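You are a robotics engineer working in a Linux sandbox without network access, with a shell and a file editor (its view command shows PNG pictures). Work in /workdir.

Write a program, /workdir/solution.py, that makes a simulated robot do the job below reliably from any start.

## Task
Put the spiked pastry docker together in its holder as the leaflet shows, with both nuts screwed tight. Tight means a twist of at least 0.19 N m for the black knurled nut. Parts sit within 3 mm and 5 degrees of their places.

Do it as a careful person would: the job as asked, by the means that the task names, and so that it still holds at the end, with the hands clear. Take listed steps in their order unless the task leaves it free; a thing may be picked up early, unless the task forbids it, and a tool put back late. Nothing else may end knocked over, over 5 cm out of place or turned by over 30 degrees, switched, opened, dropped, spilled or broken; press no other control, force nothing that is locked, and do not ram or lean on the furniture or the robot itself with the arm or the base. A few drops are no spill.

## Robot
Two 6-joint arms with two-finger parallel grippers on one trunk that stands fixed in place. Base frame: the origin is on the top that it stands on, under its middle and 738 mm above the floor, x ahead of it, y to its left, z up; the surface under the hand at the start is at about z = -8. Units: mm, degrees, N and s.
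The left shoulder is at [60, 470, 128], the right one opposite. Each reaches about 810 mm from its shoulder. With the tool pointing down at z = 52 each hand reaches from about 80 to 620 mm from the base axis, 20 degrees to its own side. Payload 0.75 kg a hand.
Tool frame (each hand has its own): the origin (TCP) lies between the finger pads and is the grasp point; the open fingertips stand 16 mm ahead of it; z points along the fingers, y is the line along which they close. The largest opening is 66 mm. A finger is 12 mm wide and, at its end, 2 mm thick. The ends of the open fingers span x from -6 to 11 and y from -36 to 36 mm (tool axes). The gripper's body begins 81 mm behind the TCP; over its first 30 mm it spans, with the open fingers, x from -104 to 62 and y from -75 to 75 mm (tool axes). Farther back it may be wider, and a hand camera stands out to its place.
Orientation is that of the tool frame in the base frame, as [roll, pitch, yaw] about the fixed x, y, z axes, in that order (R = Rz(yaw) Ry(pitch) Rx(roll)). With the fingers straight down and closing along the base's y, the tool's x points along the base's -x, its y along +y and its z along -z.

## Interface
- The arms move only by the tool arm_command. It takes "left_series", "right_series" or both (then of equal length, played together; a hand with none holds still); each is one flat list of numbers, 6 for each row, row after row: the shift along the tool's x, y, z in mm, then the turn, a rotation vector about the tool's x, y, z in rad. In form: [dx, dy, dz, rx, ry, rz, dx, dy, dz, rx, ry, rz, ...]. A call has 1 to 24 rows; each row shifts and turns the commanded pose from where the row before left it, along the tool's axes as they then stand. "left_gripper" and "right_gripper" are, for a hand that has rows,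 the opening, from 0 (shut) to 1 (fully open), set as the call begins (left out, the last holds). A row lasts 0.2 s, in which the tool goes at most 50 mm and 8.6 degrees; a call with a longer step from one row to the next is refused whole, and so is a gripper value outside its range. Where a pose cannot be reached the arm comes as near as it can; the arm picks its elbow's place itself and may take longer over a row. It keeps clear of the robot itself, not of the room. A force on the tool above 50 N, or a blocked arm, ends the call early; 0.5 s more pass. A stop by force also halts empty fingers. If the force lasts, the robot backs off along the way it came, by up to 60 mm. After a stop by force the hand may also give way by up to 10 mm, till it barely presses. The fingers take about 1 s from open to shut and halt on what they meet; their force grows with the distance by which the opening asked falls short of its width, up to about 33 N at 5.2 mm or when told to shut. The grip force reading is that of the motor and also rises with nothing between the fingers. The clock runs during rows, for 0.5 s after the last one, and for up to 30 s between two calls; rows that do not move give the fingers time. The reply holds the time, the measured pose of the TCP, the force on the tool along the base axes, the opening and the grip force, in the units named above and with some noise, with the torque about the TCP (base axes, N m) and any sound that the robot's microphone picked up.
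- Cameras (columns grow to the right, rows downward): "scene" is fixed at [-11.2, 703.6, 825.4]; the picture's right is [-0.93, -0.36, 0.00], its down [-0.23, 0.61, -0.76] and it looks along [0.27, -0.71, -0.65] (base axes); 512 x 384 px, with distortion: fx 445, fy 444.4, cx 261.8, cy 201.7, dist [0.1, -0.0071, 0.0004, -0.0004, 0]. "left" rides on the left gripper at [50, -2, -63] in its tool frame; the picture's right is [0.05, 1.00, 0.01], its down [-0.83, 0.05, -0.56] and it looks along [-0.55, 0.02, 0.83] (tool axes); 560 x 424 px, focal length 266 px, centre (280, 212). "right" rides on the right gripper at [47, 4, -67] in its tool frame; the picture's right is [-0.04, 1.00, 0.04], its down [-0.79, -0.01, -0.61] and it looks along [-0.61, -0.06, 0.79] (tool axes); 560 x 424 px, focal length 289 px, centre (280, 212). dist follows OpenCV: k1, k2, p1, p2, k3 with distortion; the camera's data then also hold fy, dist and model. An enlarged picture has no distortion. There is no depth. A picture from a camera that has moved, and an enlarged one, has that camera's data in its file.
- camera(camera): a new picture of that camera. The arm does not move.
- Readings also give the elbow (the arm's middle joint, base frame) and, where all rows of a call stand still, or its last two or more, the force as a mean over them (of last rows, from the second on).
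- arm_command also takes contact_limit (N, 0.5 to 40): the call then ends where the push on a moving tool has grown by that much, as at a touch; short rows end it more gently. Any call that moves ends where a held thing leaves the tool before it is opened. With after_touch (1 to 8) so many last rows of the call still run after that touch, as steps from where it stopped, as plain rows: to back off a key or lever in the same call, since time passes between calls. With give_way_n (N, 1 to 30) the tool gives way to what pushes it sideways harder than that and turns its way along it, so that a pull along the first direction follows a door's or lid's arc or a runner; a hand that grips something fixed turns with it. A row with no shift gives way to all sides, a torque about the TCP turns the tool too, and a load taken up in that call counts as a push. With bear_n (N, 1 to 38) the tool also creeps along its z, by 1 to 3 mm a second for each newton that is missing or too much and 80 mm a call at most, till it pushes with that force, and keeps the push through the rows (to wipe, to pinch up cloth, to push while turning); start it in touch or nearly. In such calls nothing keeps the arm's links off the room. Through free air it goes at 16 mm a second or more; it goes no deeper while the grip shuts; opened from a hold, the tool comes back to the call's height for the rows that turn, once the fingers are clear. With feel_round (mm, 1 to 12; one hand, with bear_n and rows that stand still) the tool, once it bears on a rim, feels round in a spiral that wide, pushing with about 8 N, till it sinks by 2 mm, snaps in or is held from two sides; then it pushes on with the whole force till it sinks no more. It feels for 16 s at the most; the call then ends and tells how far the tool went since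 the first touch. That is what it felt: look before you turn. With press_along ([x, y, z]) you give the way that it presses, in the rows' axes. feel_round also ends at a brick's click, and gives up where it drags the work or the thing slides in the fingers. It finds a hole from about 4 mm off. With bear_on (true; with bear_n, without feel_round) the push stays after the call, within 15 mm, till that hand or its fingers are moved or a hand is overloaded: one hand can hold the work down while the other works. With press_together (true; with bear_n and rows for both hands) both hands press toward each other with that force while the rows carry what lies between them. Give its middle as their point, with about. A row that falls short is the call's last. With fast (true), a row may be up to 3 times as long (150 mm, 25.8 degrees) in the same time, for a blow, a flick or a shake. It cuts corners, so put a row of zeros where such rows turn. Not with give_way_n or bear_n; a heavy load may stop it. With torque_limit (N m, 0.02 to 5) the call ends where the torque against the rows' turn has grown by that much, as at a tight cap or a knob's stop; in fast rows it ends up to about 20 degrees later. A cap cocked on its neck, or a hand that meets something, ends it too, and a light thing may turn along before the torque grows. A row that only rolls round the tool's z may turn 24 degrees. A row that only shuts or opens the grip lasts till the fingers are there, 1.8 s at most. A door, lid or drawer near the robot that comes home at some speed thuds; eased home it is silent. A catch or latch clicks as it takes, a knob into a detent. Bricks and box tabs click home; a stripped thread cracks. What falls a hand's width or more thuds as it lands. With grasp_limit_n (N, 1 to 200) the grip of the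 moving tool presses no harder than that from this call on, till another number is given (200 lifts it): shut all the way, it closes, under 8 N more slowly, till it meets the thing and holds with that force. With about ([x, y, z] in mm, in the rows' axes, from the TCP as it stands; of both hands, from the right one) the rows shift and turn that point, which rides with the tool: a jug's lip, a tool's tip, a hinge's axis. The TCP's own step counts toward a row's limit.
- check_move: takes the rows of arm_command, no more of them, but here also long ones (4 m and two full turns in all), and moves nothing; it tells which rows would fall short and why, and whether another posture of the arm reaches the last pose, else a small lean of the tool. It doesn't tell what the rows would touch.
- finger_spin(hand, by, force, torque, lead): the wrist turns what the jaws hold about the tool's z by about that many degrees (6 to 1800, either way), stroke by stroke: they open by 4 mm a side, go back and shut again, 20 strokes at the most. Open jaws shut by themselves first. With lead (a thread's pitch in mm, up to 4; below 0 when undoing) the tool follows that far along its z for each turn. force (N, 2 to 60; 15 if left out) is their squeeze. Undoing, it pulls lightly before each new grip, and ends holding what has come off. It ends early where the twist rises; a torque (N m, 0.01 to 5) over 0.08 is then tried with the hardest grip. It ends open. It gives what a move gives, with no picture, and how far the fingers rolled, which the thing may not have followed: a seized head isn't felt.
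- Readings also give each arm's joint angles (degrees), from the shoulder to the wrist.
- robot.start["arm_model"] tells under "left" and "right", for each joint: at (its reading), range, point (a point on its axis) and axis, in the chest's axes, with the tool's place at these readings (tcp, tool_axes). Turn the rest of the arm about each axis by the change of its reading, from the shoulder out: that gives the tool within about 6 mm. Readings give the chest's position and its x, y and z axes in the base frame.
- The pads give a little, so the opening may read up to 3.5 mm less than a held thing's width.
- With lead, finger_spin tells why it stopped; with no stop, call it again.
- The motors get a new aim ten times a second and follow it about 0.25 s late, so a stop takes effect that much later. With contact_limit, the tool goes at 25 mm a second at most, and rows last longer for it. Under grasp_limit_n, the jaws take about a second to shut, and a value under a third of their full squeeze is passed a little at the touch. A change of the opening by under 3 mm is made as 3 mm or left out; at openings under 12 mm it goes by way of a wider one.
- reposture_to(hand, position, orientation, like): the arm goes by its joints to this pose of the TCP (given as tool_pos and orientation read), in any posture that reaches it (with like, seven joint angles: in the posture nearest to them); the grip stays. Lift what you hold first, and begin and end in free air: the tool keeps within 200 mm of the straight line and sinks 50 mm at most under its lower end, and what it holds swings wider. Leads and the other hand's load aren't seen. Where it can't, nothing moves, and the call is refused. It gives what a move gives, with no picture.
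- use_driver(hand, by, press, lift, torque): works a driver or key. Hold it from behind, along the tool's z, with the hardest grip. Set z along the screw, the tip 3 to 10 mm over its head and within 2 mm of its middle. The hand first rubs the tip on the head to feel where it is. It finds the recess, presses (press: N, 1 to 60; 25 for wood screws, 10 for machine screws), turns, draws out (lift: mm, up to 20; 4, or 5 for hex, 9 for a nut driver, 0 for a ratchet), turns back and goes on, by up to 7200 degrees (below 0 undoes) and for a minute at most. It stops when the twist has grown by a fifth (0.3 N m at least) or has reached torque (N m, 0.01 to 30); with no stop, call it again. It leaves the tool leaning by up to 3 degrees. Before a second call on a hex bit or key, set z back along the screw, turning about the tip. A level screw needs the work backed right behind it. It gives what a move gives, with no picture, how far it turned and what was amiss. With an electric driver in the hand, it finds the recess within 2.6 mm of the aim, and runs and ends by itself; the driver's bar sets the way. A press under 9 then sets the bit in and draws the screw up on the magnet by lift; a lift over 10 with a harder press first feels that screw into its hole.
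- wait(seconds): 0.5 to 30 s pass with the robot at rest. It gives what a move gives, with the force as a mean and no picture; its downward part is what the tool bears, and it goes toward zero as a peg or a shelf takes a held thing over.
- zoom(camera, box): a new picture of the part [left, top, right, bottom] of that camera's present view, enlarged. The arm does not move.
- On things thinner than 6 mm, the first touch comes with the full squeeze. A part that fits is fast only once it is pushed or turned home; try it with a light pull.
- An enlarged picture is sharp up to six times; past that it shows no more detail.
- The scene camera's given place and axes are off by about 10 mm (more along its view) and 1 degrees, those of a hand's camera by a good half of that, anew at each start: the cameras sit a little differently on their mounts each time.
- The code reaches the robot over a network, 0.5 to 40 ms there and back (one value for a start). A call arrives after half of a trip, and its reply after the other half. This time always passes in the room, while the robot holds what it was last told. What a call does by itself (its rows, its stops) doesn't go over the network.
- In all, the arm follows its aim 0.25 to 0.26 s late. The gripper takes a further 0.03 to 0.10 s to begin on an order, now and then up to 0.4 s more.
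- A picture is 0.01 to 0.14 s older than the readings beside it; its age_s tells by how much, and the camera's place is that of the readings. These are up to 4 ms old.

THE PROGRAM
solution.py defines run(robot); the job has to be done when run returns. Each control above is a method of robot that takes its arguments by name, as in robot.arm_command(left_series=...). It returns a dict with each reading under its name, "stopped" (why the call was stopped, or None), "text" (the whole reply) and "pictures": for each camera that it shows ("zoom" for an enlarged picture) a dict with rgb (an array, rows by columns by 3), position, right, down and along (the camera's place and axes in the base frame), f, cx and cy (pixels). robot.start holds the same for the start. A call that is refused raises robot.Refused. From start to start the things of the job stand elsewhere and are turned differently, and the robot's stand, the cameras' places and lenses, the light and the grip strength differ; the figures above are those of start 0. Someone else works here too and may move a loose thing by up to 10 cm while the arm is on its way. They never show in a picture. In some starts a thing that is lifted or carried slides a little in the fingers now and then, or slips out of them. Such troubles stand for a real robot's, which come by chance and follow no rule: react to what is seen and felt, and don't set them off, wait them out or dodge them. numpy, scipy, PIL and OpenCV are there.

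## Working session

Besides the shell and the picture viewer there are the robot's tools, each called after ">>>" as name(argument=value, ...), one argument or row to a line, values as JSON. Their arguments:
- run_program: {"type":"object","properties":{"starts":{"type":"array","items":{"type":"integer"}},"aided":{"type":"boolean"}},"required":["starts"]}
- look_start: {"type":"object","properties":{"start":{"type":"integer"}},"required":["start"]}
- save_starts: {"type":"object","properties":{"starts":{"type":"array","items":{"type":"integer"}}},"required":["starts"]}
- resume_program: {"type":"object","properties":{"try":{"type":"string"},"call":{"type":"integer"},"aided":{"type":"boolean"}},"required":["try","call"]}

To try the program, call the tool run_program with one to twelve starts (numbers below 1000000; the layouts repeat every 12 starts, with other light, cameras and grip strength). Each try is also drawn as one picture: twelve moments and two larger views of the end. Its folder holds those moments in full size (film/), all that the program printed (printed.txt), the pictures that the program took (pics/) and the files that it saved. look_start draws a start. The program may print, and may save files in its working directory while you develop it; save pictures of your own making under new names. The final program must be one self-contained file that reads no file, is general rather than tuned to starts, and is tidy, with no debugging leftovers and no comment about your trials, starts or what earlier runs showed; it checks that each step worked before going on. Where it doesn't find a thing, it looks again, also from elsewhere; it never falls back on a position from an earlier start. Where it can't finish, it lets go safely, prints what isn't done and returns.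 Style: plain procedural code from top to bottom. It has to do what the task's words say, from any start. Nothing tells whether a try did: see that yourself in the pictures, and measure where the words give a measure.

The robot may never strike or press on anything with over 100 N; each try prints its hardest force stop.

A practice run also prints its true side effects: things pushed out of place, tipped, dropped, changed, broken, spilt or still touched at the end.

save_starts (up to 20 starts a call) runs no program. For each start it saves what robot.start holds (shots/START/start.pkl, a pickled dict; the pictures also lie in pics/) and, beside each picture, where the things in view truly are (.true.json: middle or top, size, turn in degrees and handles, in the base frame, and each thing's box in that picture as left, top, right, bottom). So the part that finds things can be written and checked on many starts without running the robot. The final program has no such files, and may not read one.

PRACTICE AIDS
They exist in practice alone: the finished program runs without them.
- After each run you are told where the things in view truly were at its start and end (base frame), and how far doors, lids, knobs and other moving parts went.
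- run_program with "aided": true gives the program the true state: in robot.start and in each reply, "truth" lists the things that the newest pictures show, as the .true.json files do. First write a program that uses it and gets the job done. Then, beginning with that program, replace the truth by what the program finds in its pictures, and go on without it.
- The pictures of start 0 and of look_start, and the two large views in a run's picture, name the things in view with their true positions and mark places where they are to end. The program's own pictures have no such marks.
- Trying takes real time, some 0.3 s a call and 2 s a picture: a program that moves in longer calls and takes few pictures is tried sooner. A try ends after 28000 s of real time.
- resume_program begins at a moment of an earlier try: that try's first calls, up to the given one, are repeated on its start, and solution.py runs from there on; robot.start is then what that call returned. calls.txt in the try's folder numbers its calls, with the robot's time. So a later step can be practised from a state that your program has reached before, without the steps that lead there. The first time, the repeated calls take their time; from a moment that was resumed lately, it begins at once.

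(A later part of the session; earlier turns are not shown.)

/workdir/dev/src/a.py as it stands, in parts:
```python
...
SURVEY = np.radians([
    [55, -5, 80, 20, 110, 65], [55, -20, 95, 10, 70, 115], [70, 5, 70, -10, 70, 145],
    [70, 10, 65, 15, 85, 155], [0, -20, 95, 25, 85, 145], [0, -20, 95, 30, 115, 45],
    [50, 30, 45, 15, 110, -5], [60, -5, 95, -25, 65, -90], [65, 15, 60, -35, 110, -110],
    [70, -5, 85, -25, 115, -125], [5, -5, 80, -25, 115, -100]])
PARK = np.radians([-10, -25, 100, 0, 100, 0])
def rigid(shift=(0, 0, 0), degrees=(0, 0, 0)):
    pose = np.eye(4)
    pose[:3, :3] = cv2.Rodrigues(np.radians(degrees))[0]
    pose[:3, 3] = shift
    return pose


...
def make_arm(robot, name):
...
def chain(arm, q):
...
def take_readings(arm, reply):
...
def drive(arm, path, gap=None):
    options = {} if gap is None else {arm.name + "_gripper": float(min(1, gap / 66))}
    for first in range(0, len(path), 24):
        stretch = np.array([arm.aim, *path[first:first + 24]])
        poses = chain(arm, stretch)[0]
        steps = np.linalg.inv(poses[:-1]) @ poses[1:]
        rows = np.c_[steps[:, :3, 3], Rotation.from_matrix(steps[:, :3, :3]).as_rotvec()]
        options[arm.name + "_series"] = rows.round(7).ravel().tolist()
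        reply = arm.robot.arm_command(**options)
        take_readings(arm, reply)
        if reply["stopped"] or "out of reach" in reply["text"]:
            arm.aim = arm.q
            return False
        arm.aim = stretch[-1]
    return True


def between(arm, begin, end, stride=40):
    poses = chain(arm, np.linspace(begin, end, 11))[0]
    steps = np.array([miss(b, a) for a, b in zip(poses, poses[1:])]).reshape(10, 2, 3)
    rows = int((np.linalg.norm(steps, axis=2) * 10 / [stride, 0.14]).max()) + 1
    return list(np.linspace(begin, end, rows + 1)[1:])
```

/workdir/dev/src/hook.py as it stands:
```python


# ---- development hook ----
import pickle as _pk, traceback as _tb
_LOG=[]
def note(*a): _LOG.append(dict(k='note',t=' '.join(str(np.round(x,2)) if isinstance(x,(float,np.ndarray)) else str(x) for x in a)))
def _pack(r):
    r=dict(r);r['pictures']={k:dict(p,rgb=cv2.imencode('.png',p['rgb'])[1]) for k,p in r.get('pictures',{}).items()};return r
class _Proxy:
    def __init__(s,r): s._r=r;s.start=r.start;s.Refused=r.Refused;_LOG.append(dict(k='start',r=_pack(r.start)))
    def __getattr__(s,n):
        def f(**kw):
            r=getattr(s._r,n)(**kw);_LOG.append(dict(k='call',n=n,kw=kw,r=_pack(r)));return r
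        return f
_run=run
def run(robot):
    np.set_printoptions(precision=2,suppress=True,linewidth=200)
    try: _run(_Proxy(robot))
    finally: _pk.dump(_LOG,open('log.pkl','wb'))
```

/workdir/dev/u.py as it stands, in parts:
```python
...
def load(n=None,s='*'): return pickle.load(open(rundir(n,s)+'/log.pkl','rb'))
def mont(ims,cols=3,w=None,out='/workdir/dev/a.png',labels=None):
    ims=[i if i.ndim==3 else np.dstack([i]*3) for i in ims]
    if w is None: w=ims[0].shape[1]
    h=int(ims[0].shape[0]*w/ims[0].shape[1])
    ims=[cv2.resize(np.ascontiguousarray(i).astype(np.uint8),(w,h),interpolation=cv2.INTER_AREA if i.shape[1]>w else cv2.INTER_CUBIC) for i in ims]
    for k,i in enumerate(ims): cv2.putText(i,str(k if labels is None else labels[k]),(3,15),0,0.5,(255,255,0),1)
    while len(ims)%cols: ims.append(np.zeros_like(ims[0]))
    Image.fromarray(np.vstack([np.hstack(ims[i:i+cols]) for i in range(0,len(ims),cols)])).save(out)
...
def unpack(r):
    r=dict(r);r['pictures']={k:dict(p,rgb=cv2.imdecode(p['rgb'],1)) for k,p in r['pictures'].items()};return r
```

View /workdir/dev/a.png

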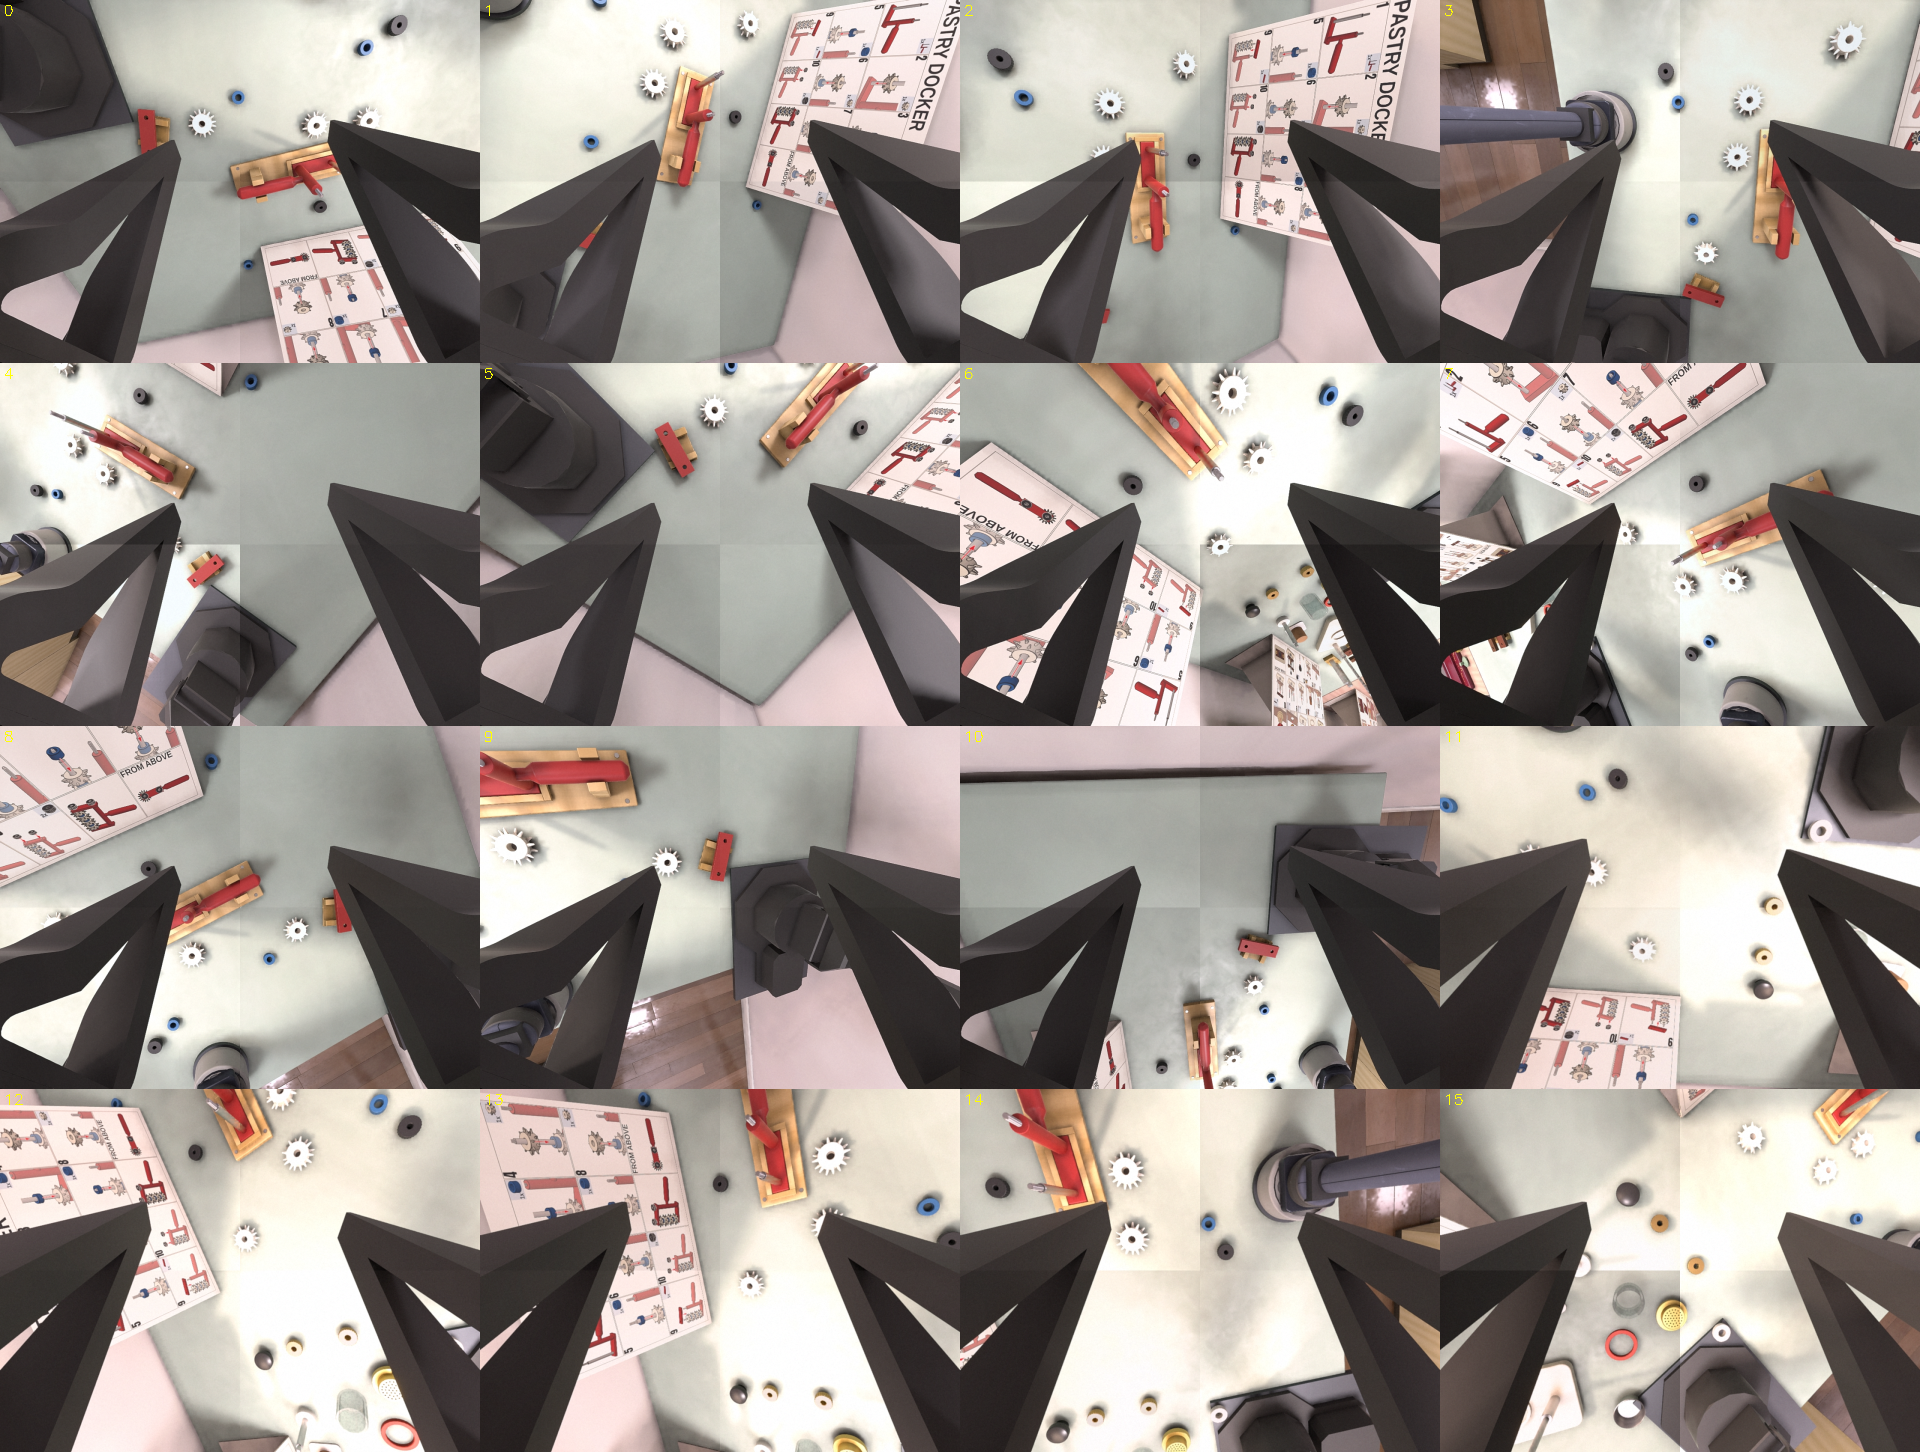

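```bash
cd /workdir/dev; cat > src/b.py <<'E'


def apply(pose, points):
    return points @ pose[:3, :3].T + pose[:3, 3]


def tool_pose(arm, q, errors=None):
    errors = arm.errors if errors is None else errors
    lever = chain(arm, q)[1][..., 2, :] / 300
    pose = chain(arm, q + np.radians(errors[:6] + errors[6:12] * lever))[0]
    return rigid(arm.shoulder + errors[12:15], errors[15:18]) @ rigid(-arm.shoulder) @ pose


def camera_pose(arm, q, errors=None):
    errors = arm.errors if errors is None else errors
    return tool_pose(arm, q, errors) @ arm.mount @ rigid(errors[18:21], errors[21:24])


def project(view, points):
    local = (points - view.pose[:3, 3]) @ view.pose[:3, :3]
    return local[..., :2] / np.maximum(local[..., 2:], 1) * view.focal + view.centre


def sample(image, pixels, outside=0):
    return cv2.remap(image, pixels.clip(-9, 9999).astype(np.float32), None, cv2.INTER_LINEAR,
                     borderValue=(outside,) * 3)


def make_view(arm, picture):
    view = Record(arm=arm, q=arm.q, pose=camera_pose(arm, arm.q), rgb=picture["rgb"],
                  focal=picture["f"], centre=np.array([picture["cx"], picture["cy"]]) - 0.5)
    view.free = np.ones(view.rgb.shape[:2], np.uint8)
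    for side in (-1, 1):
        corners = (FINGER + [0, arm.gap / 2, 0]) * [1, side, 1]
        pixels = project(view, apply(tool_pose(arm, arm.q), corners))
        cv2.fillConvexPoly(view.free, cv2.convexHull(pixels.astype(np.int32)), 0)
    return view


def look(arm):
    return make_view(arm, arm.robot.camera(camera=arm.name)["pictures"][arm.name])


def look_closely(arm, point, radius):
    local = apply(np.linalg.inv(camera_pose(arm, arm.q)), point)
    half = radius * arm.focal * np.linalg.norm(local) / local[2] ** 2
    half = arm.size * np.clip(half / arm.size[1], 1 / 12, 1 / 2)
    middle = np.clip(local[:2] / local[2] * arm.focal + arm.size / 2, half, arm.size - half)
    box = np.r_[middle - half, middle + half].round().astype(int).tolist()
    return make_view(arm, arm.robot.zoom(camera=arm.name, box=box)["pictures"]["zoom"])


FINGER = np.array([(x, y, 16.5) for x in (-2.5, 9) for y in (-0.5, 3.5)]
                  + [(x, y, -40) for x in (-27, 21) for y in (6, 27)], float)
TABLE = np.stack(np.meshgrid(np.arange(20., 680), np.arange(-720., 720), 0., indexing="ij"), -1)[:, :, 0]


def tints(rgb):
    level = np.log(rgb.astype(np.float32) + 10)
    return level.mean(-1), level[..., 2] - level[..., 0], level[..., 0] - level[..., 1]


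def ring(radius):
    return cv2.circle(np.zeros((2 * radius + 1,) * 2, np.uint8), (radius, radius), radius, 1)


def ring_mean(image, radius):
    return cv2.filter2D(image, -1, ring(radius) / ring(radius).sum())


def peaks(score, floor, most, apart):
    score, found = score.copy(), []
    while len(found) < most and score.max() > floor:
        row, column = np.unravel_index(score.argmax(), score.shape)
        found.append((row, column))
        cv2.circle(score, (int(column), int(row)), apart, floor - 1, -1)
    return found


def candidates(view):
    plane = TABLE + [0, 0, 10]
    pixels = project(view, plane)
    light, blue, red = tints(sample(view.rgb, pixels))
    rays = plane - view.pose[:3, 3]
    usable = cv2.erode(sample(view.free, pixels), np.ones((31, 31)))
    usable &= np.hypot(rays[..., 0], rays[..., 1]) < -1.25 * rays[..., 2]
    hub = cv2.erode(light, ring(11))
    scores = {
        "wheel": np.minimum(hub - ring_mean(light, 2), 2 * (hub - ring_mean(light, 23)) + 0.1),
        "spacer": (cv2.erode(blue, ring(8)) - ring_mean(blue, 19)) / 2,
        "nut": (cv2.erode(light, ring(22)) + ring_mean(light, 22) - 2 * cv2.dilate(light + np.abs(red) / 2 + np.abs(blue) / 2, ring(8))) / 4}
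    return [(kind, plane[spot], score[spot]) for kind, score in scores.items() for spot in peaks(score * usable, 0.07, 5, 20)]
E
cat > v1.py <<'E'
from u import *
exec(open('src/a.py').read()+open('src/b.py').read())
import time
L=load(17);rb=Record(start=unpack(L[0]['r']));arms={n:make_arm(rb,n) for n in ('right','left')};ims=[];t=time.time()
for l in L[1:]:
    if l['n']=='arm_command':
        for a in arms.values(): take_readings(a,l['r'])
    if l['n']=='camera':
        h=l['kw']['camera'];v=make_view(arms[h],unpack(l['r'])['pictures'][h]);im=v.rgb.copy()
        cv2.drawContours(im,cv2.findContours(1-v.free,0,1)[0],-1,(0,255,0),1)
        for k,X,s in candidates(v):
            u=tuple(int(x) for x in project(v,X));cv2.putText(im,k[0]+'%d'%(s*100),u,0,.55,(255,0,255),2)
        ims.append(im)
print(time.time()-t)
mont(ims[:9]+ims[11:18],4,480)
E
python v1.py
```

```text
3.642573595046997
```

View /workdir/dev/a.png

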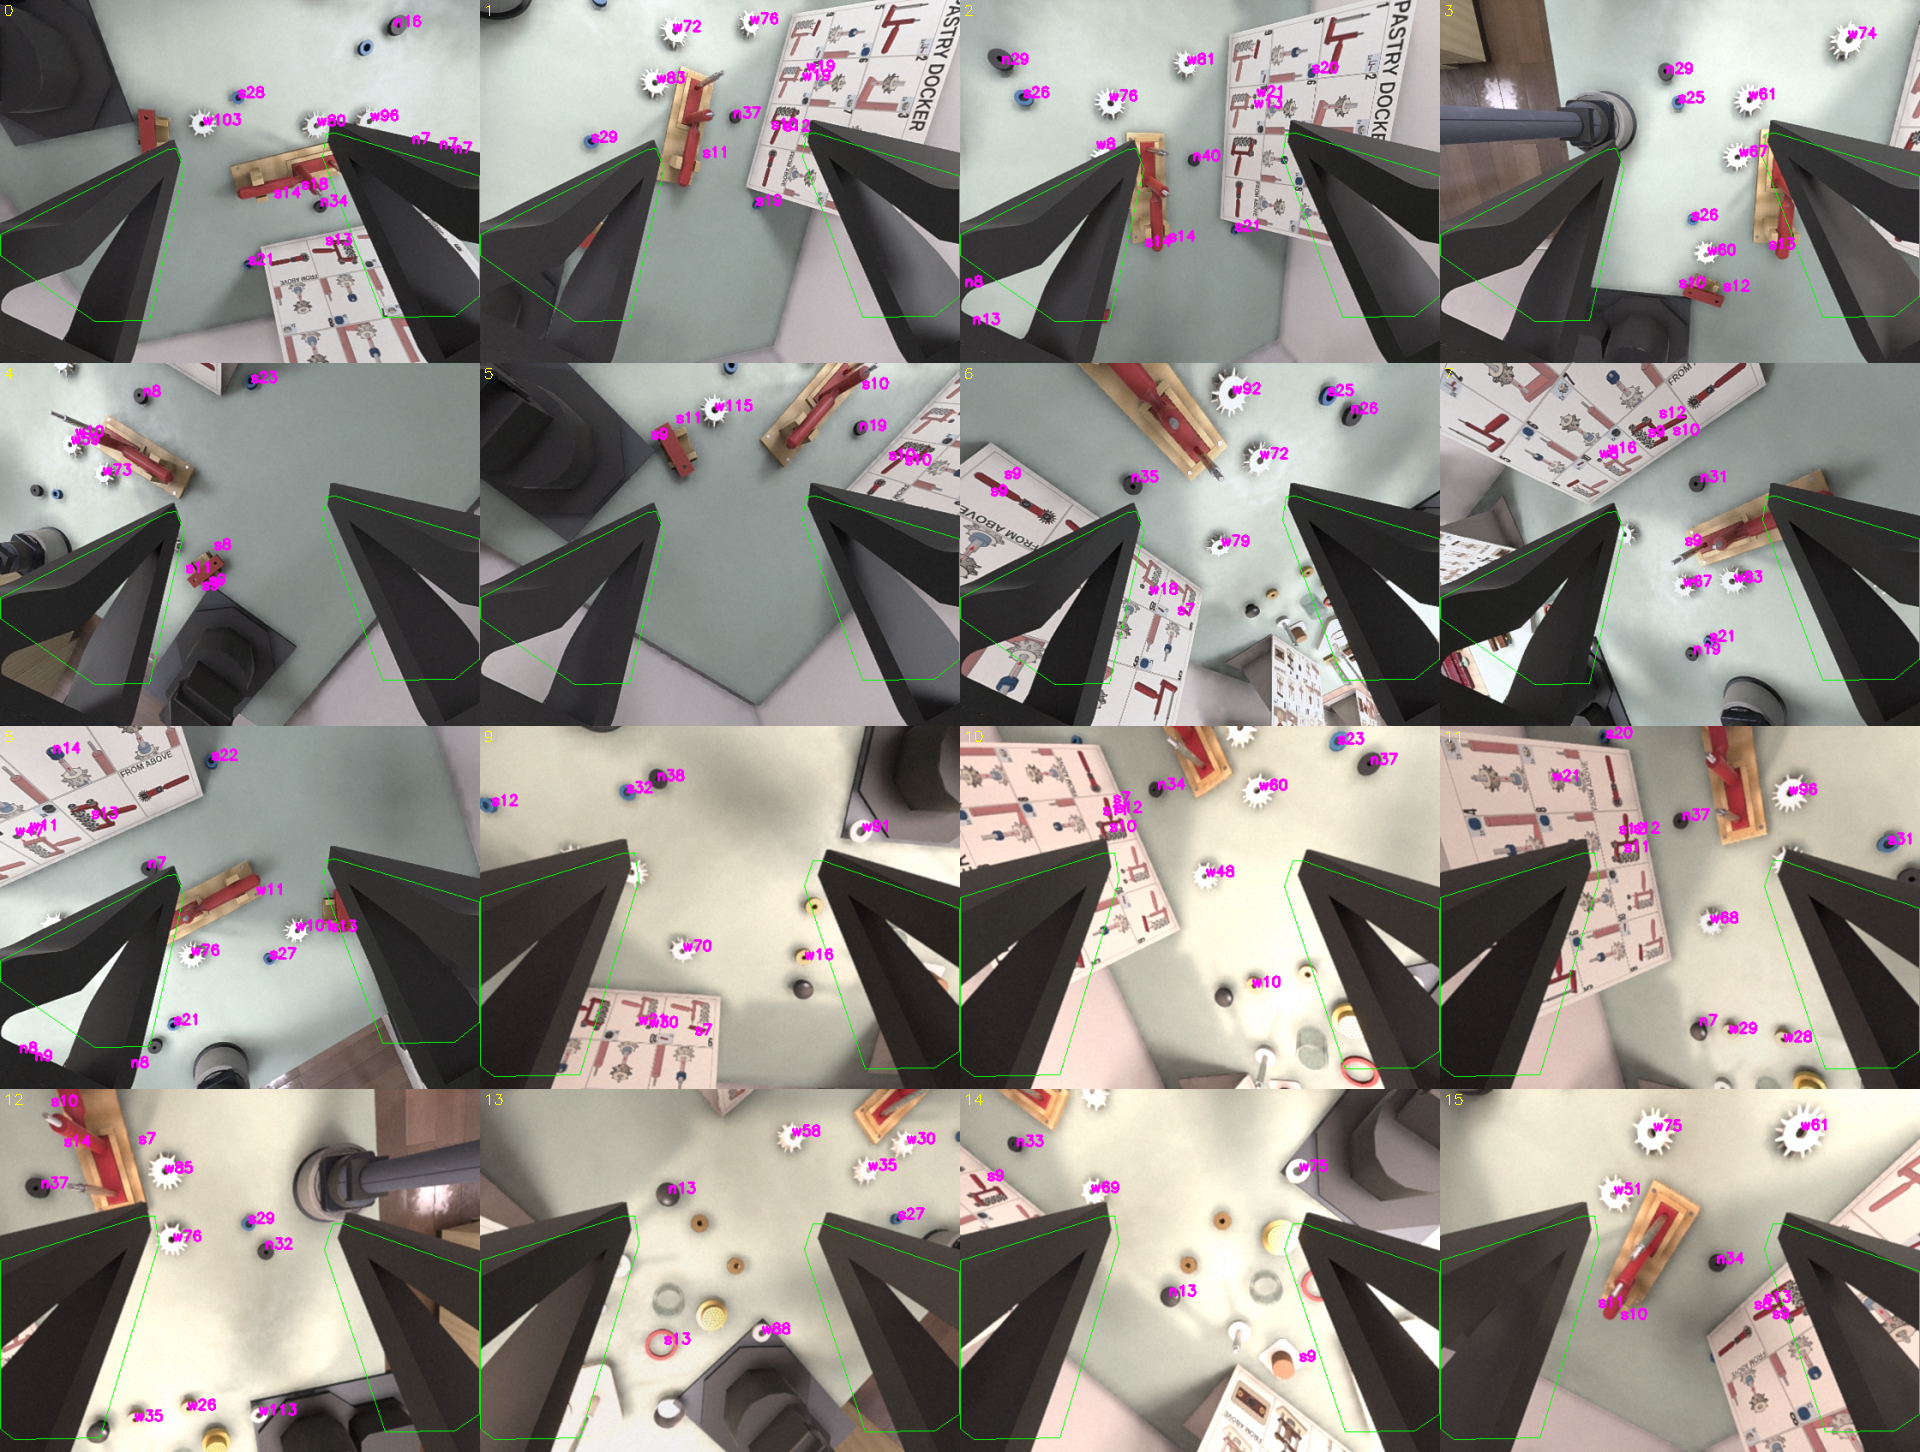

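```bash
cd /workdir/dev; python - <<'E'
s=open('src/b.py').read()
i=s.index('    scores = {')
s=s[:i]+'''    dark = cv2.dilate(light + (np.abs(red) + np.abs(blue)) / 2, ring(8))
    usual_blue = np.maximum(ring_mean(blue, 19), np.median(blue[usable > 0]))
    scores = {"wheel": np.minimum(hub - ring_mean(light, 2), 2 * (hub - ring_mean(light, 23)) + 0.15),
              "spacer": cv2.erode(blue, ring(8)) - usual_blue,
              "nut": (cv2.erode(light, ring(22)) + ring_mean(light, 22)) / 2 - dark}
    return [(kind, plane[spot], score[spot]) for kind, score in scores.items() for spot in peaks(score * usable, 0.18, 5, 20)]
'''
s=s.replace("[(x, y, -40) for x in (-27, 21) for y in (6, 27)]","[(x, y, z) for x, z in ((-38, -65), (21, -40)) for y in (6, 29)]")
open('src/b.py','w').write(s)
E
cat > src/x1.py <<'E'
def run(robot):
    arms=[make_arm(robot,n) for n in ('right','left')]
    for arm in arms[::-1]: drive(arm,between(arm,arm.aim,PARK))
    for arm in arms:
        for q in SURVEY:
            if not drive(arm,between(arm,arm.aim,q)+[q]*2): print('short',arm.name,np.degrees(q))
            for k,X,s in candidates(look(arm)):
                look_closely(arm,X,45);_LOG[-1]['cand']=(k,X,s)
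        drive(arm,between(arm,arm.aim,PARK))
E
cat src/a.py src/b.py src/x1.py src/hook.py > ../solution.py
```

```text
(no output)
```

>>> run_program(
  starts=[24,25,26,27,4,29,30,31,32,33,34,35],
  aided=true,
)

```text
start 24: the program ran to its end; ended at 194 s after 181 calls; force stops 0; side effects: none; picture: runs/018_start24/film.png
truly, at the start (base frame, mm): spiked wheel middle [225.0, -403.0, 0.0], turned 76.0 degrees; spiked wheel middle [99.0, -237.0, 0.0], turned 112.0 degrees; blue spacer middle [207.0, 19.0, -3.0], turned 54.0 degrees; spiked wheel middle [364.0, -15.0, 0.0], turned 102.0 degrees; blue spacer middle [431.0, 96.0, -3.0], turned 160.0 degrees; spiked wheel middle [283.0, -336.0, 0.0], turned -93.0 degrees; side arm middle [147.0, -348.0, 12.0], turned 127.0 degrees; black knurled nut middle [393.0, -312.0, -1.0], turned -46.0 degrees; black knurled nut middle [114.0, -84.0, -1.0], turned -104.0 degrees; chestnut paste roll middle [413.0, 432.0, 14.0], turned -34.0 degrees; paste board middle [413.0, 432.0, -5.0], turned -34.0 degrees; clear barrel middle [335.0, 373.0, 17.0], turned -63.0 degrees; red seal ring middle [315.0, 455.0, -5.0]; piston middle [422.0, 327.0, 33.0], turned -104.0 degrees; press leaflet middle [573.0, 614.0, 115.0], turned -92.0 degrees; press base middle [309.0, 620.0, 86.0], turned -92.0 degrees
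truly, at the end (base frame, mm): blue spacer middle [336.0, -254.0, -3.0], turned -163.0 degrees; spiked wheel middle [99.0, -237.0, 0.0], turned 112.0 degrees; blue spacer middle [207.0, 19.0, -3.0], turned 54.0 degrees; spiked wheel middle [364.0, -15.0, 0.0], turned 102.0 degrees; blue spacer middle [431.0, 96.0, -3.0], turned 160.0 degrees; spiked wheel middle [283.0, -336.0, 0.0], turned -93.0 degrees; side arm middle [147.0, -348.0, 12.0], turned 127.0 degrees; black knurled nut middle [393.0, -312.0, -1.0], turned -46.0 degrees; black knurled nut middle [114.0, -84.0, -1.0], turned -104.0 degrees; catch cup middle [229.0, 503.0, 3.0], turned -60.0 degrees; red seal ring middle [315.0, 455.0, -5.0]; press base middle [309.0, 620.0, 86.0], turned -92.0 degrees; clear barrel middle [335.0, 373.0, 17.0], turned -63.0 degrees; chestnut paste roll middle [413.0, 432.0, 14.0], turned -34.0 degrees; paste board middle [413.0, 432.0, -5.0], turned -34.0 degrees; perforated die middle [199.0, 362.0, 7.0], turned -79.0 degrees

start 25: the program did not end by itself; ended at 60 s after 100 calls; force stops 0; side effects: none; picture: runs/018_start25/film.png
truly, at the start (base frame, mm): spiked wheel middle [519.0, 122.0, 0.0], turned 174.0 degrees; blue spacer middle [184.0, -454.0, -3.0], turned -46.0 degrees; spiked wheel middle [348.0, 161.0, 0.0], turned -149.0 degrees; blue spacer middle [229.0, 51.0, -3.0], turned 77.0 degrees; spiked wheel middle [221.0, -117.0, 0.0], turned -29.0 degrees; blue spacer middle [248.0, -337.0, -3.0], turned 173.0 degrees; spiked wheel middle [267.0, 136.0, 0.0], turned -66.0 degrees; side arm middle [129.0, -282.0, 11.0], turned -176.0 degrees; black knurled nut middle [265.0, 24.0, -1.0], turned -139.0 degrees;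 black knurled nut middle [90.0, -167.0, -1.0], turned 178.0 degrees; docker frame middle [288.0, -151.0, 68.0], turned -97.0 degrees; brass thumb nut middle [364.0, 283.0, -2.0], turned -85.0 degrees; docker leaflet middle [572.0, -194.0, 121.0], turned -99.0 degrees; brass thumb nut middle [313.0, 351.0, -2.0], turned -55.0 degrees; guide bush middle [232.0, 349.0, 0.0], turned -86.0 degrees; clear barrel middle [380.0, 389.0, 16.0], turned -105.0 degrees
truly, at the end (base frame, mm): spiked wheel middle [519.0, 122.0, 0.0], turned 174.0 degrees; blue spacer middle [184.0, -454.0, -3.0], turned -46.0 degrees; spiked wheel middle [348.0, 161.0, 0.0], turned -149.0 degrees; blue spacer middle [229.0, 51.0, -3.0], turned 77.0 degrees; spiked wheel middle [221.0, -117.0, 0.0], turned -29.0 degrees; blue spacer middle [248.0, -337.0, -3.0], turned 173.0 degrees; spiked wheel middle [267.0, 136.0, 0.0], turned -66.0 degrees; side arm middle [129.0, -282.0, 11.0], turned -176.0 degrees; black knurled nut middle [265.0, 24.0, -1.0], turned -139.0 degrees; black knurled nut middle [90.0, -167.0, -1.0], turned 178.0 degrees; brass thumb nut middle [364.0, 283.0, -2.0], turned -85.0 degrees; guide bush middle [232.0, 349.0, 0.0], turned -86.0 degrees; brass thumb nut middle [313.0, 351.0, -2.0], turned -55.0 degrees; short rest middle [142.0, -281.0, -1.0], turned -105.0 degrees; clear barrel middle [380.0, 389.0, 16.0], turned -105.0 degrees; perforated die middle [242.0, 422.0, 7.0], turned -67.0 degrees

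start 26: the program did not end by itself; ended at 108 s after 155 calls; force stops 0; side effects: none; picture: runs/018_start26/film.png
truly, at the start (base frame, mm): spiked wheel middle [363.0, -65.0, 6.0], turned 164.0 degrees; blue spacer middle [314.0, -565.0, 3.0], turned -79.0 degrees; spiked wheel middle [381.0, -183.0, 6.0], turned -52.0 degrees; blue spacer middle [145.0, -304.0, 3.0], turned 147.0 degrees; spiked wheel middle [182.0, -392.0, 6.0], turned -170.0 degrees; blue spacer middle [190.0, -201.0, 3.0], turned -172.0 degrees; spiked wheel middle [312.0, 77.0, 6.0], turned -80.0 degrees; side arm middle [267.0, -505.0, 16.0], turned -66.0 degrees; black knurled nut middle [187.0, -30.0, 5.0], turned 48.0 degrees; black knurled nut middle [180.0, -131.0, 5.0], turned 125.0 degrees; docker frame middle [295.0, -264.0, 70.0], turned -94.0 degrees; chestnut paste roll middle [437.0, 419.0, 21.0], turned -69.0 degrees; docker leaflet middle [531.0, -310.0, 122.0], turned -97.0 degrees; paste board middle [437.0, 419.0, 0.0], turned -69.0 degrees; press leaflet middle [616.0, 514.0, 122.0], turned -97.0 degrees; press base middle [308.0, 564.0, 92.0], turned -153.0 degrees
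truly, at the end (base frame, mm): spiked wheel middle [363.0, -65.0, 6.0], turned 164.0 degrees; blue spacer middle [314.0, -565.0, 3.0], turned -79.0 degrees; spiked wheel middle [381.0, -183.0, 6.0], turned -52.0 degrees; blue spacer middle [145.0, -304.0, 3.0], turned 147.0 degrees; spiked wheel middle [182.0, -392.0, 6.0], turned -170.0 degrees; blue spacer middle [190.0, -201.0, 3.0], turned -172.0 degrees; spiked wheel middle [312.0, 77.0, 6.0], turned -80.0 degrees; side arm middle [267.0, -505.0, 16.0], turned -66.0 degrees; black knurled nut middle [187.0, -30.0, 5.0], turned 48.0 degrees; black knurled nut middle [180.0, -131.0, 5.0], turned 125.0 degrees; brass thumb nut middle [315.0, 172.0, 5.0], turned -109.0 degrees; guide bush middle [221.0, 176.0, 7.0], turned -133.0 degrees; brass thumb nut middle [409.0, 214.0, 5.0], turned -118.0 degrees; short rest middle [258.0, -503.0, 5.0], turned -119.0 degrees; piston middle [446.0, 303.0, 43.0], turned -60.0 degrees; docker frame middle [295.0, -264.0, 70.0], turned -94.0 degrees

start 27: the simulator could not run this start; take another

start 4: the program ran to its end; ended at 200 s after 172 calls; force stops 0; side effects: none; picture: runs/018_start4/film.png
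truly, at the start (base frame, mm): spiked wheel middle [245.0, 44.0, 1.0], turned 34.0 degrees; blue spacer middle [129.0, 39.0, -2.0], turned 115.0 degrees; spiked wheel middle [235.0, -49.0, 1.0], turned 72.0 degrees; blue spacer middle [527.0, -222.0, -2.0], turned -28.0 degrees; spiked wheel middle [193.0, -245.0, 1.0], turned 66.0 degrees; blue spacer middle [163.0, -175.0, -2.0], turned -151.0 degrees; spiked wheel middle [377.0, 129.0, 1.0], turned -108.0 degrees; side arm middle [192.0, -339.0, 12.0], turned 164.0 degrees; black knurled nut middle [404.0, -49.0, 0.0], turned 81.0 degrees; black knurled nut middle [108.0, 85.0, 0.0], turned 37.0 degrees; docker frame middle [310.0, -112.0, 63.0], turned -87.0 degrees; docker leaflet middle [566.0, 11.0, 117.0], turned -88.0 degrees; short rest middle [191.0, -332.0, 1.0], turned -111.0 degrees; brass thumb nut middle [369.0, 341.0, 0.0], turned -137.0 degrees; brass thumb nut middle [277.0, 341.0, 0.0], turned -102.0 degrees; round knob middle [433.0, 351.0, 5.0], turned -82.0 degrees
truly, at the end (base frame, mm): spiked wheel middle [245.0, 44.0, 1.0], turned 34.0 degrees; blue spacer middle [129.0, 39.0, -2.0], turned 115.0 degrees; spiked wheel middle [235.0, -49.0, 1.0], turned 72.0 degrees; blue spacer middle [527.0, -222.0, -2.0], turned -28.0 degrees; spiked wheel middle [193.0, -245.0, 1.0], turned 66.0 degrees; blue spacer middle [163.0, -175.0, -2.0], turned -151.0 degrees; spiked wheel middle [377.0, 129.0, 1.0], turned -108.0 degrees; side arm middle [192.0, -339.0, 12.0], turned 164.0 degrees; black knurled nut middle [404.0, -49.0, 0.0], turned 81.0 degrees; black knurled nut middle [108.0, 85.0, 0.0], turned 37.0 degrees; clear barrel middle [312.0, 458.0, 17.0], turned -99.0 degrees; red seal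 ring middle [259.0, 521.0, -3.0]; perforated die middle [242.0, 426.0, 9.0], turned -72.0 degrees; chestnut paste roll middle [394.0, 564.0, 13.0], turned -96.0 degrees; piston middle [402.0, 479.0, 34.0], turned -112.0 degrees; paste board middle [394.0, 564.0, -5.0], turned -96.0 degrees

start 29: the program did not end by itself; ended at 59 s after 118 calls; force stops 0; side effects: none; picture: runs/018_start29/film.png
truly, at the start (base frame, mm): spiked wheel middle [105.0, -25.0, 4.0], turned 102.0 degrees; blue spacer middle [241.0, -185.0, 1.0], turned 77.0 degrees; spiked wheel middle [447.0, -46.0, 4.0], turned 5.0 degrees; blue spacer middle [444.0, -265.0, 1.0], turned 15.0 degrees; spiked wheel middle [392.0, -388.0, 4.0], turned 74.0 degrees; blue spacer middle [325.0, 42.0, 1.0], turned 21.0 degrees; spiked wheel middle [317.0, 191.0, 4.0], turned -37.0 degrees; side arm middle [238.0, -453.0, 16.0], turned -158.0 degrees; black knurled nut middle [165.0, -290.0, 3.0], turned 59.0 degrees; black knurled nut middle [368.0, -575.0, 3.0], turned 132.0 degrees; chestnut paste roll middle [452.0, 423.0, 18.0], turned -115.0 degrees; paste board middle [452.0, 423.0, -2.0], turned -115.0 degrees; piston middle [400.0, 349.0, 38.0], turned -94.0 degrees; red seal ring middle [303.0, 466.0, -1.0]; short rest middle [233.0, -448.0, 4.0], turned -53.0 degrees; press leaflet middle [570.0, 602.0, 124.0], turned -88.0 degrees
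truly, at the end (base frame, mm): spiked wheel middle [105.0, -25.0, 4.0], turned 102.0 degrees; blue spacer middle [241.0, -185.0, 1.0], turned 77.0 degrees; spiked wheel middle [447.0, -46.0, 4.0], turned 5.0 degrees; blue spacer middle [444.0, -265.0, 1.0], turned 15.0 degrees; spiked wheel middle [392.0, -388.0, 4.0], turned 74.0 degrees; blue spacer middle [325.0, 42.0, 1.0], turned 21.0 degrees; spiked wheel middle [317.0, 191.0, 4.0], turned -37.0 degrees; side arm middle [238.0, -453.0, 16.0], turned -158.0 degrees; black knurled nut middle [165.0, -290.0, 3.0], turned 59.0 degrees; black knurled nut middle [368.0, -575.0, 3.0], turned 132.0 degrees; short rest middle [233.0, -448.0, 4.0], turned -53.0 degrees; guide bush middle [257.0, 230.0, 6.0], turned -67.0 degrees; docker frame middle [333.0, -223.0, 64.0], turned -88.0 degrees; brass thumb nut middle [302.0, 263.0, 3.0], turned -88.0 degrees; clear barrel middle [290.0, 325.0, 21.0], turned -77.0 degrees; perforated die middle [170.0, 357.0, 11.0], turned -61.0 degrees

start 30: the program ran to its end; ended at 209 s after 193 calls; force stops 0; side effects: none; picture: runs/018_start30/film.png
truly, at the start (base frame, mm): spiked wheel middle [209.0, 166.0, 3.0], turned 17.0 degrees; blue spacer middle [410.0, -50.0, 0.0], turned -122.0 degrees; spiked wheel middle [151.0, -157.0, 3.0], turned -12.0 degrees; blue spacer middle [334.0, 32.0, 0.0], turned 174.0 degrees; spiked wheel middle [335.0, 122.0, 3.0], turned -54.0 degrees; blue spacer middle [134.0, 24.0, 0.0], turned -147.0 degrees; spiked wheel middle [220.0, -309.0, 3.0], turned 18.0 degrees; side arm middle [221.0, -399.0, 14.0], turned 25.0 degrees; black knurled nut middle [343.0, -263.0, 2.0], turned 113.0 degrees; black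 knurled nut middle [378.0, -147.0, 2.0], turned 10.0 degrees; docker frame middle [282.0, -149.0, 66.0], turned -95.0 degrees; short rest middle [221.0, -399.0, 2.0], turned -65.0 degrees; docker leaflet middle [573.0, -99.0, 119.0], turned -91.0 degrees; brass thumb nut middle [298.0, 291.0, 1.0], turned -119.0 degrees; brass thumb nut middle [417.0, 300.0, 1.0], turned -144.0 degrees; round knob middle [476.0, 311.0, 6.0], turned -142.0 degrees
truly, at the end (base frame, mm): spiked wheel middle [209.0, 166.0, 3.0], turned 17.0 degrees; blue spacer middle [410.0, -50.0, 0.0], turned -122.0 degrees; spiked wheel middle [151.0, -157.0, 3.0], turned -12.0 degrees; blue spacer middle [334.0, 32.0, 0.0], turned 174.0 degrees; spiked wheel middle [335.0, 122.0, 3.0], turned -54.0 degrees; blue spacer middle [134.0, 24.0, 0.0], turned -147.0 degrees; spiked wheel middle [220.0, -309.0, 3.0], turned 18.0 degrees; side arm middle [221.0, -399.0, 14.0], turned 25.0 degrees; black knurled nut middle [343.0, -263.0, 2.0], turned 113.0 degrees; black knurled nut middle [378.0, -147.0, 2.0], turned 10.0 degrees; catch cup middle [235.0, 524.0, 5.0], turned -76.0 degrees; perforated die middle [247.0, 428.0, 9.0], turned -115.0 degrees; clear barrel middle [342.0, 395.0, 20.0], turned -75.0 degrees; red seal ring middle [359.0, 483.0, -2.0]; short rest middle [221.0, -399.0, 2.0], turned -65.0 degrees; chestnut paste roll middle [449.0, 455.0, 16.0], turned -96.0 degrees

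start 31: the simulator could not run this start; take another

start 32: the program ran to its end; ended at 190 s after 159 calls; force stops 0; side effects: none; picture: runs/018_start32/film.png
truly, at the start (base frame, mm): spiked wheel middle [389.0, -443.0, 5.0], turned -103.0 degrees; blue spacer middle [433.0, -356.0, 1.0], turned -50.0 degrees; spiked wheel middle [349.0, -152.0, 5.0], turned 70.0 degrees; blue spacer middle [391.0, -326.0, 1.0], turned 56.0 degrees; spiked wheel middle [374.0, 17.0, 5.0], turned 75.0 degrees; blue spacer middle [230.0, -372.0, 1.0], turned 103.0 degrees; spiked wheel middle [256.0, -54.0, 5.0], turned -25.0 degrees; side arm middle [338.0, -565.0, 16.0], turned -26.0 degrees; black knurled nut middle [161.0, -200.0, 4.0], turned -145.0 degrees; black knurled nut middle [189.0, -279.0, 4.0], turned 51.0 degrees; press leaflet middle [533.0, 517.0, 126.0], turned -86.0 degrees; docker frame middle [321.0, -314.0, 73.0], turned -86.0 degrees; chestnut paste roll middle [367.0, 394.0, 18.0], turned -139.0 degrees; paste board middle [367.0, 394.0, -2.0], turned -139.0 degrees; press base middle [269.0, 501.0, 92.0], turned -86.0 degrees; short rest middle [338.0, -565.0, 4.0], turned -116.0 degrees
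truly, at the end (base frame, mm): spiked wheel middle [389.0, -443.0, 5.0], turned -103.0 degrees; blue spacer middle [433.0, -356.0, 1.0], turned -50.0 degrees; spiked wheel middle [349.0, -152.0, 5.0], turned 70.0 degrees; blue spacer middle [391.0, -326.0, 1.0], turned 56.0 degrees; spiked wheel middle [374.0, 17.0, 5.0], turned 75.0 degrees; blue spacer middle [230.0, -372.0, 1.0], turned 103.0 degrees; spiked wheel middle [256.0, -54.0, 5.0], turned -25.0 degrees; side arm middle [338.0, -565.0, 16.0], turned -26.0 degrees; black knurled nut middle [161.0, -200.0, 4.0], turned -145.0 degrees; black knurled nut middle [189.0, -279.0, 4.0], turned 51.0 degrees; press base middle [269.0, 501.0, 92.0], turned -86.0 degrees; short rest middle [338.0, -565.0, 4.0], turned -116.0 degrees; chestnut paste roll middle [367.0, 394.0, 18.0], turned -139.0 degrees; docker frame middle [321.0, -314.0, 73.0], turned -86.0 degrees; press leaflet middle [533.0, 517.0, 126.0], turned -86.0 degrees; long sleeve middle [382.0, 695.0, 49.0], turned -86.0 degrees

start 33: the program ran to its end; ended at 204 s after 184 calls; force stops 0; side effects: none; picture: runs/018_start33/film.png
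truly, at the start (base frame, mm): spiked wheel middle [476.0, 173.0, 4.0], turned 16.0 degrees; blue spacer middle [291.0, -162.0, 1.0], turned 101.0 degrees; spiked wheel middle [295.0, -537.0, 4.0], turned -159.0 degrees; blue spacer middle [437.0, -192.0, 1.0], turned 81.0 degrees; spiked wheel middle [421.0, 11.0, 4.0], turned -35.0 degrees; blue spacer middle [93.0, -218.0, 1.0], turned -7.0 degrees; spiked wheel middle [434.0, -121.0, 4.0], turned -156.0 degrees; side arm middle [241.0, -418.0, 15.0], turned 60.0 degrees; black knurled nut middle [269.0, -65.0, 3.0], turned 165.0 degrees; black knurled nut middle [192.0, -188.0, 3.0], turned -11.0 degrees; docker frame middle [347.0, -203.0, 71.0], turned -84.0 degrees; chestnut paste roll middle [384.0, 509.0, 18.0], turned -115.0 degrees; clear barrel middle [330.0, 365.0, 21.0], turned -123.0 degrees; red seal ring middle [300.0, 460.0, -2.0]; piston middle [416.0, 404.0, 36.0], turned -67.0 degrees; paste board middle [384.0, 509.0, -3.0], turned -115.0 degrees
truly, at the end (base frame, mm): spiked wheel middle [476.0, 173.0, 4.0], turned 16.0 degrees; blue spacer middle [291.0, -162.0, 1.0], turned 101.0 degrees; spiked wheel middle [295.0, -537.0, 4.0], turned -159.0 degrees; blue spacer middle [437.0, -192.0, 1.0], turned 81.0 degrees; spiked wheel middle [421.0, 11.0, 4.0], turned -35.0 degrees; blue spacer middle [93.0, -218.0, 1.0], turned -7.0 degrees; spiked wheel middle [434.0, -121.0, 4.0], turned -156.0 degrees; side arm middle [241.0, -418.0, 15.0], turned 60.0 degrees; black knurled nut middle [269.0, -65.0, 3.0], turned 165.0 degrees; black knurled nut middle [192.0, -188.0, 3.0], turned -11.0 degrees; chestnut paste roll middle [384.0, 509.0, 18.0], turned -115.0 degrees; red seal ring middle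 [300.0, 460.0, -2.0]; press base middle [292.0, 621.0, 80.0], turned -114.0 degrees; short rest middle [247.0, -410.0, 3.0], turned -51.0 degrees; catch cup middle [194.0, 466.0, 6.0], turned -100.0 degrees; paste board middle [384.0, 509.0, -3.0], turned -115.0 degrees

start 34: the program ran to its end; ended at 220 s after 198 calls; force stops 0; side effects: none; picture: runs/018_start34/film.png
truly, at the start (base frame, mm): spiked wheel middle [340.0, 50.0, 5.0], turned -71.0 degrees; blue spacer middle [183.0, -24.0, 2.0], turned -116.0 degrees; spiked wheel middle [235.0, 85.0, 5.0], turned 104.0 degrees; blue spacer middle [95.0, 12.0, 2.0], turned 45.0 degrees; spiked wheel middle [269.0, -127.0, 5.0], turned -72.0 degrees; blue spacer middle [140.0, -92.0, 2.0], turned -178.0 degrees; spiked wheel middle [434.0, -114.0, 5.0], turned -141.0 degrees; side arm middle [483.0, -385.0, 16.0], turned -127.0 degrees; black knurled nut middle [215.0, -253.0, 4.0], turned 17.0 degrees; black knurled nut middle [158.0, -189.0, 4.0], turned 120.0 degrees; docker frame middle [359.0, -154.0, 73.0], turned -83.0 degrees; brass thumb nut middle [280.0, 285.0, 4.0], turned -97.0 degrees; brass thumb nut middle [360.0, 283.0, 4.0], turned -81.0 degrees; guide bush middle [182.0, 292.0, 5.0], turned -33.0 degrees; docker leaflet middle [616.0, -19.0, 128.0], turned -89.0 degrees; short rest middle [489.0, -371.0, 4.0], turned -98.0 degrees
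truly, at the end (base frame, mm): spiked wheel middle [340.0, 50.0, 5.0], turned -71.0 degrees; blue spacer middle [183.0, -24.0, 2.0], turned -116.0 degrees; spiked wheel middle [235.0, 85.0, 5.0], turned 104.0 degrees; blue spacer middle [95.0, 12.0, 2.0], turned 45.0 degrees; spiked wheel middle [269.0, -127.0, 5.0], turned -72.0 degrees; blue spacer middle [140.0, -92.0, 2.0], turned -178.0 degrees; spiked wheel middle [434.0, -114.0, 5.0], turned -141.0 degrees; side arm middle [483.0, -385.0, 16.0], turned -127.0 degrees; black knurled nut middle [215.0, -253.0, 4.0], turned 17.0 degrees; black knurled nut middle [158.0, -189.0, 4.0], turned 120.0 degrees; red seal ring middle [295.0, 505.0, -1.0]; chestnut paste roll middle [410.0, 516.0, 16.0], turned -48.0 degrees; catch cup middle [219.0, 463.0, 6.0], turned -55.0 degrees; clear barrel middle [332.0, 376.0, 22.0], turned -98.0 degrees; paste board middle [410.0, 516.0, -2.0], turned -48.0 degrees; press base middle [208.0, 646.0, 88.0], turned -102.0 degrees

start 35: the program did not end by itself; ended at 49 s after 115 calls; force stops 0; side effects: none; picture: runs/018_start35/film.png
truly, at the start (base frame, mm): spiked wheel middle [217.0, -306.0, -1.0], turned -10.0 degrees; blue spacer middle [85.0, -271.0, -4.0], turned 93.0 degrees; spiked wheel middle [239.0, -132.0, -1.0], turned 161.0 degrees; blue spacer middle [166.0, -328.0, -4.0], turned -122.0 degrees; spiked wheel middle [164.0, -186.0, -1.0], turned -5.0 degrees; blue spacer middle [177.0, 147.0, -4.0], turned 146.0 degrees; spiked wheel middle [311.0, 97.0, -1.0], turned -146.0 degrees; side arm middle [342.0, -399.0, 11.0], turned -69.0 degrees; black knurled nut middle [382.0, -211.0, -2.0], turned -134.0 degrees;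 black knurled nut middle [175.0, -6.0, -2.0], turned 36.0 degrees; clear barrel middle [376.0, 385.0, 14.0], turned -91.0 degrees; red seal ring middle [387.0, 499.0, -6.0]; piston middle [454.0, 382.0, 33.0], turned -110.0 degrees; chestnut paste roll middle [508.0, 471.0, 12.0], turned -50.0 degrees; short rest middle [332.0, -408.0, -1.0], turned -143.0 degrees; catch cup middle [308.0, 436.0, 2.0], turned -138.0 degrees
truly, at the end (base frame, mm): spiked wheel middle [217.0, -306.0, -1.0], turned -10.0 degrees; blue spacer middle [85.0, -271.0, -4.0], turned 93.0 degrees; spiked wheel middle [239.0, -132.0, -1.0], turned 161.0 degrees; blue spacer middle [166.0, -328.0, -4.0], turned -122.0 degrees; spiked wheel middle [164.0, -186.0, -1.0], turned -5.0 degrees; spiked wheel middle [311.0, 97.0, -1.0], turned -146.0 degrees; side arm middle [342.0, -399.0, 11.0], turned -69.0 degrees; black knurled nut middle [382.0, -211.0, -2.0], turned -134.0 degrees; black knurled nut middle [175.0, -6.0, -2.0], turned 36.0 degrees; short rest middle [332.0, -408.0, -1.0], turned -143.0 degrees; docker frame middle [305.0, -187.0, 68.0], turned -96.0 degrees; brass thumb nut middle [331.0, 278.0, -2.0], turned -130.0 degrees; guide bush middle [239.0, 295.0, 0.0], turned -63.0 degrees; docker leaflet middle [547.0, -157.0, 114.0], turned -96.0 degrees
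```

```bash
cd /workdir/runs; for s in 25 26 29 35 24; do echo == $s; ls 018_start$s; cat 018_start$s/printed.txt; tail -4 018_start$s/calls.txt; done; ls -d 018*; free -m; cat /sys/fs/cgroup/memory.max /sys/fs/cgroup/memory.events /sys/fs/cgroup/memory.peak 2>/dev/null; awk '{d=$2-p; p=$2; if(d>8) print}' 018_start24/calls.txt
```

```text
== 25
calls.txt
film
film.png
pics
printed.txt
solution.py
97 55.9 s zoom
98 56.3 s zoom
99 59.3 s arm_command
100 59.5 s camera
== 26
calls.txt
film
film.png
pics
printed.txt
solution.py
152 107.4 s camera
153 107.9 s zoom
154 108.2 s zoom
155 108.5 s zoom
== 29
calls.txt
film
film.png
pics
printed.txt
solution.py
115 55.8 s zoom
116 56.2 s zoom
117 58.5 s arm_command
118 58.7 s camera
== 35
calls.txt
film
film.png
pics
printed.txt
solution.py
112 47.1 s zoom
113 47.1 s zoom
114 48.9 s arm_command
115 48.9 s camera
== 24
calls.txt
film
film.png
log.pkl
pics
printed.txt
solution.py
178 190.0 s zoom
179 190.2 s zoom
180 190.5 s zoom
181 194.3 s arm_command
018_start24
018_start25
018_start26
018_start27
018_start29
018_start30
018_start31
018_start32
018_start33
018_start34
018_start35
018_start4
               total        used        free      shared  buff/cache   available
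Mem:            3984         367        3275          13         565        3616
Swap:              0           0           0
111 85.5 s zoom
128 123.6 s zoom
148 166.8 s zoom
```

```bash
cd /workdir/dev; dmesg 2>/dev/null | grep -i -E "oom|killed" | tail -3; cat > v2.py <<'E'
from u import *
rng=np.random.default_rng(0);ims=[];lab=[]
for s in (24,4,30,32,33,34):
    L=load(18,s);Z=[l for l in L if 'cand' in l]
    for k in ('wheel','spacer','nut'):
        z=[l for l in Z if l['cand'][0]==k]
        for i in rng.choice(len(z),3,replace=False):
            ims.append(unpack(z[i]['r'])['pictures']['zoom']['rgb'][:,68:-68]);lab.append(f"{s} {k} {z[i]['cand'][2]:.2f}")
mont(ims,9,200,labels=lab)
E
python v2.py
```

```text
(no output)
```

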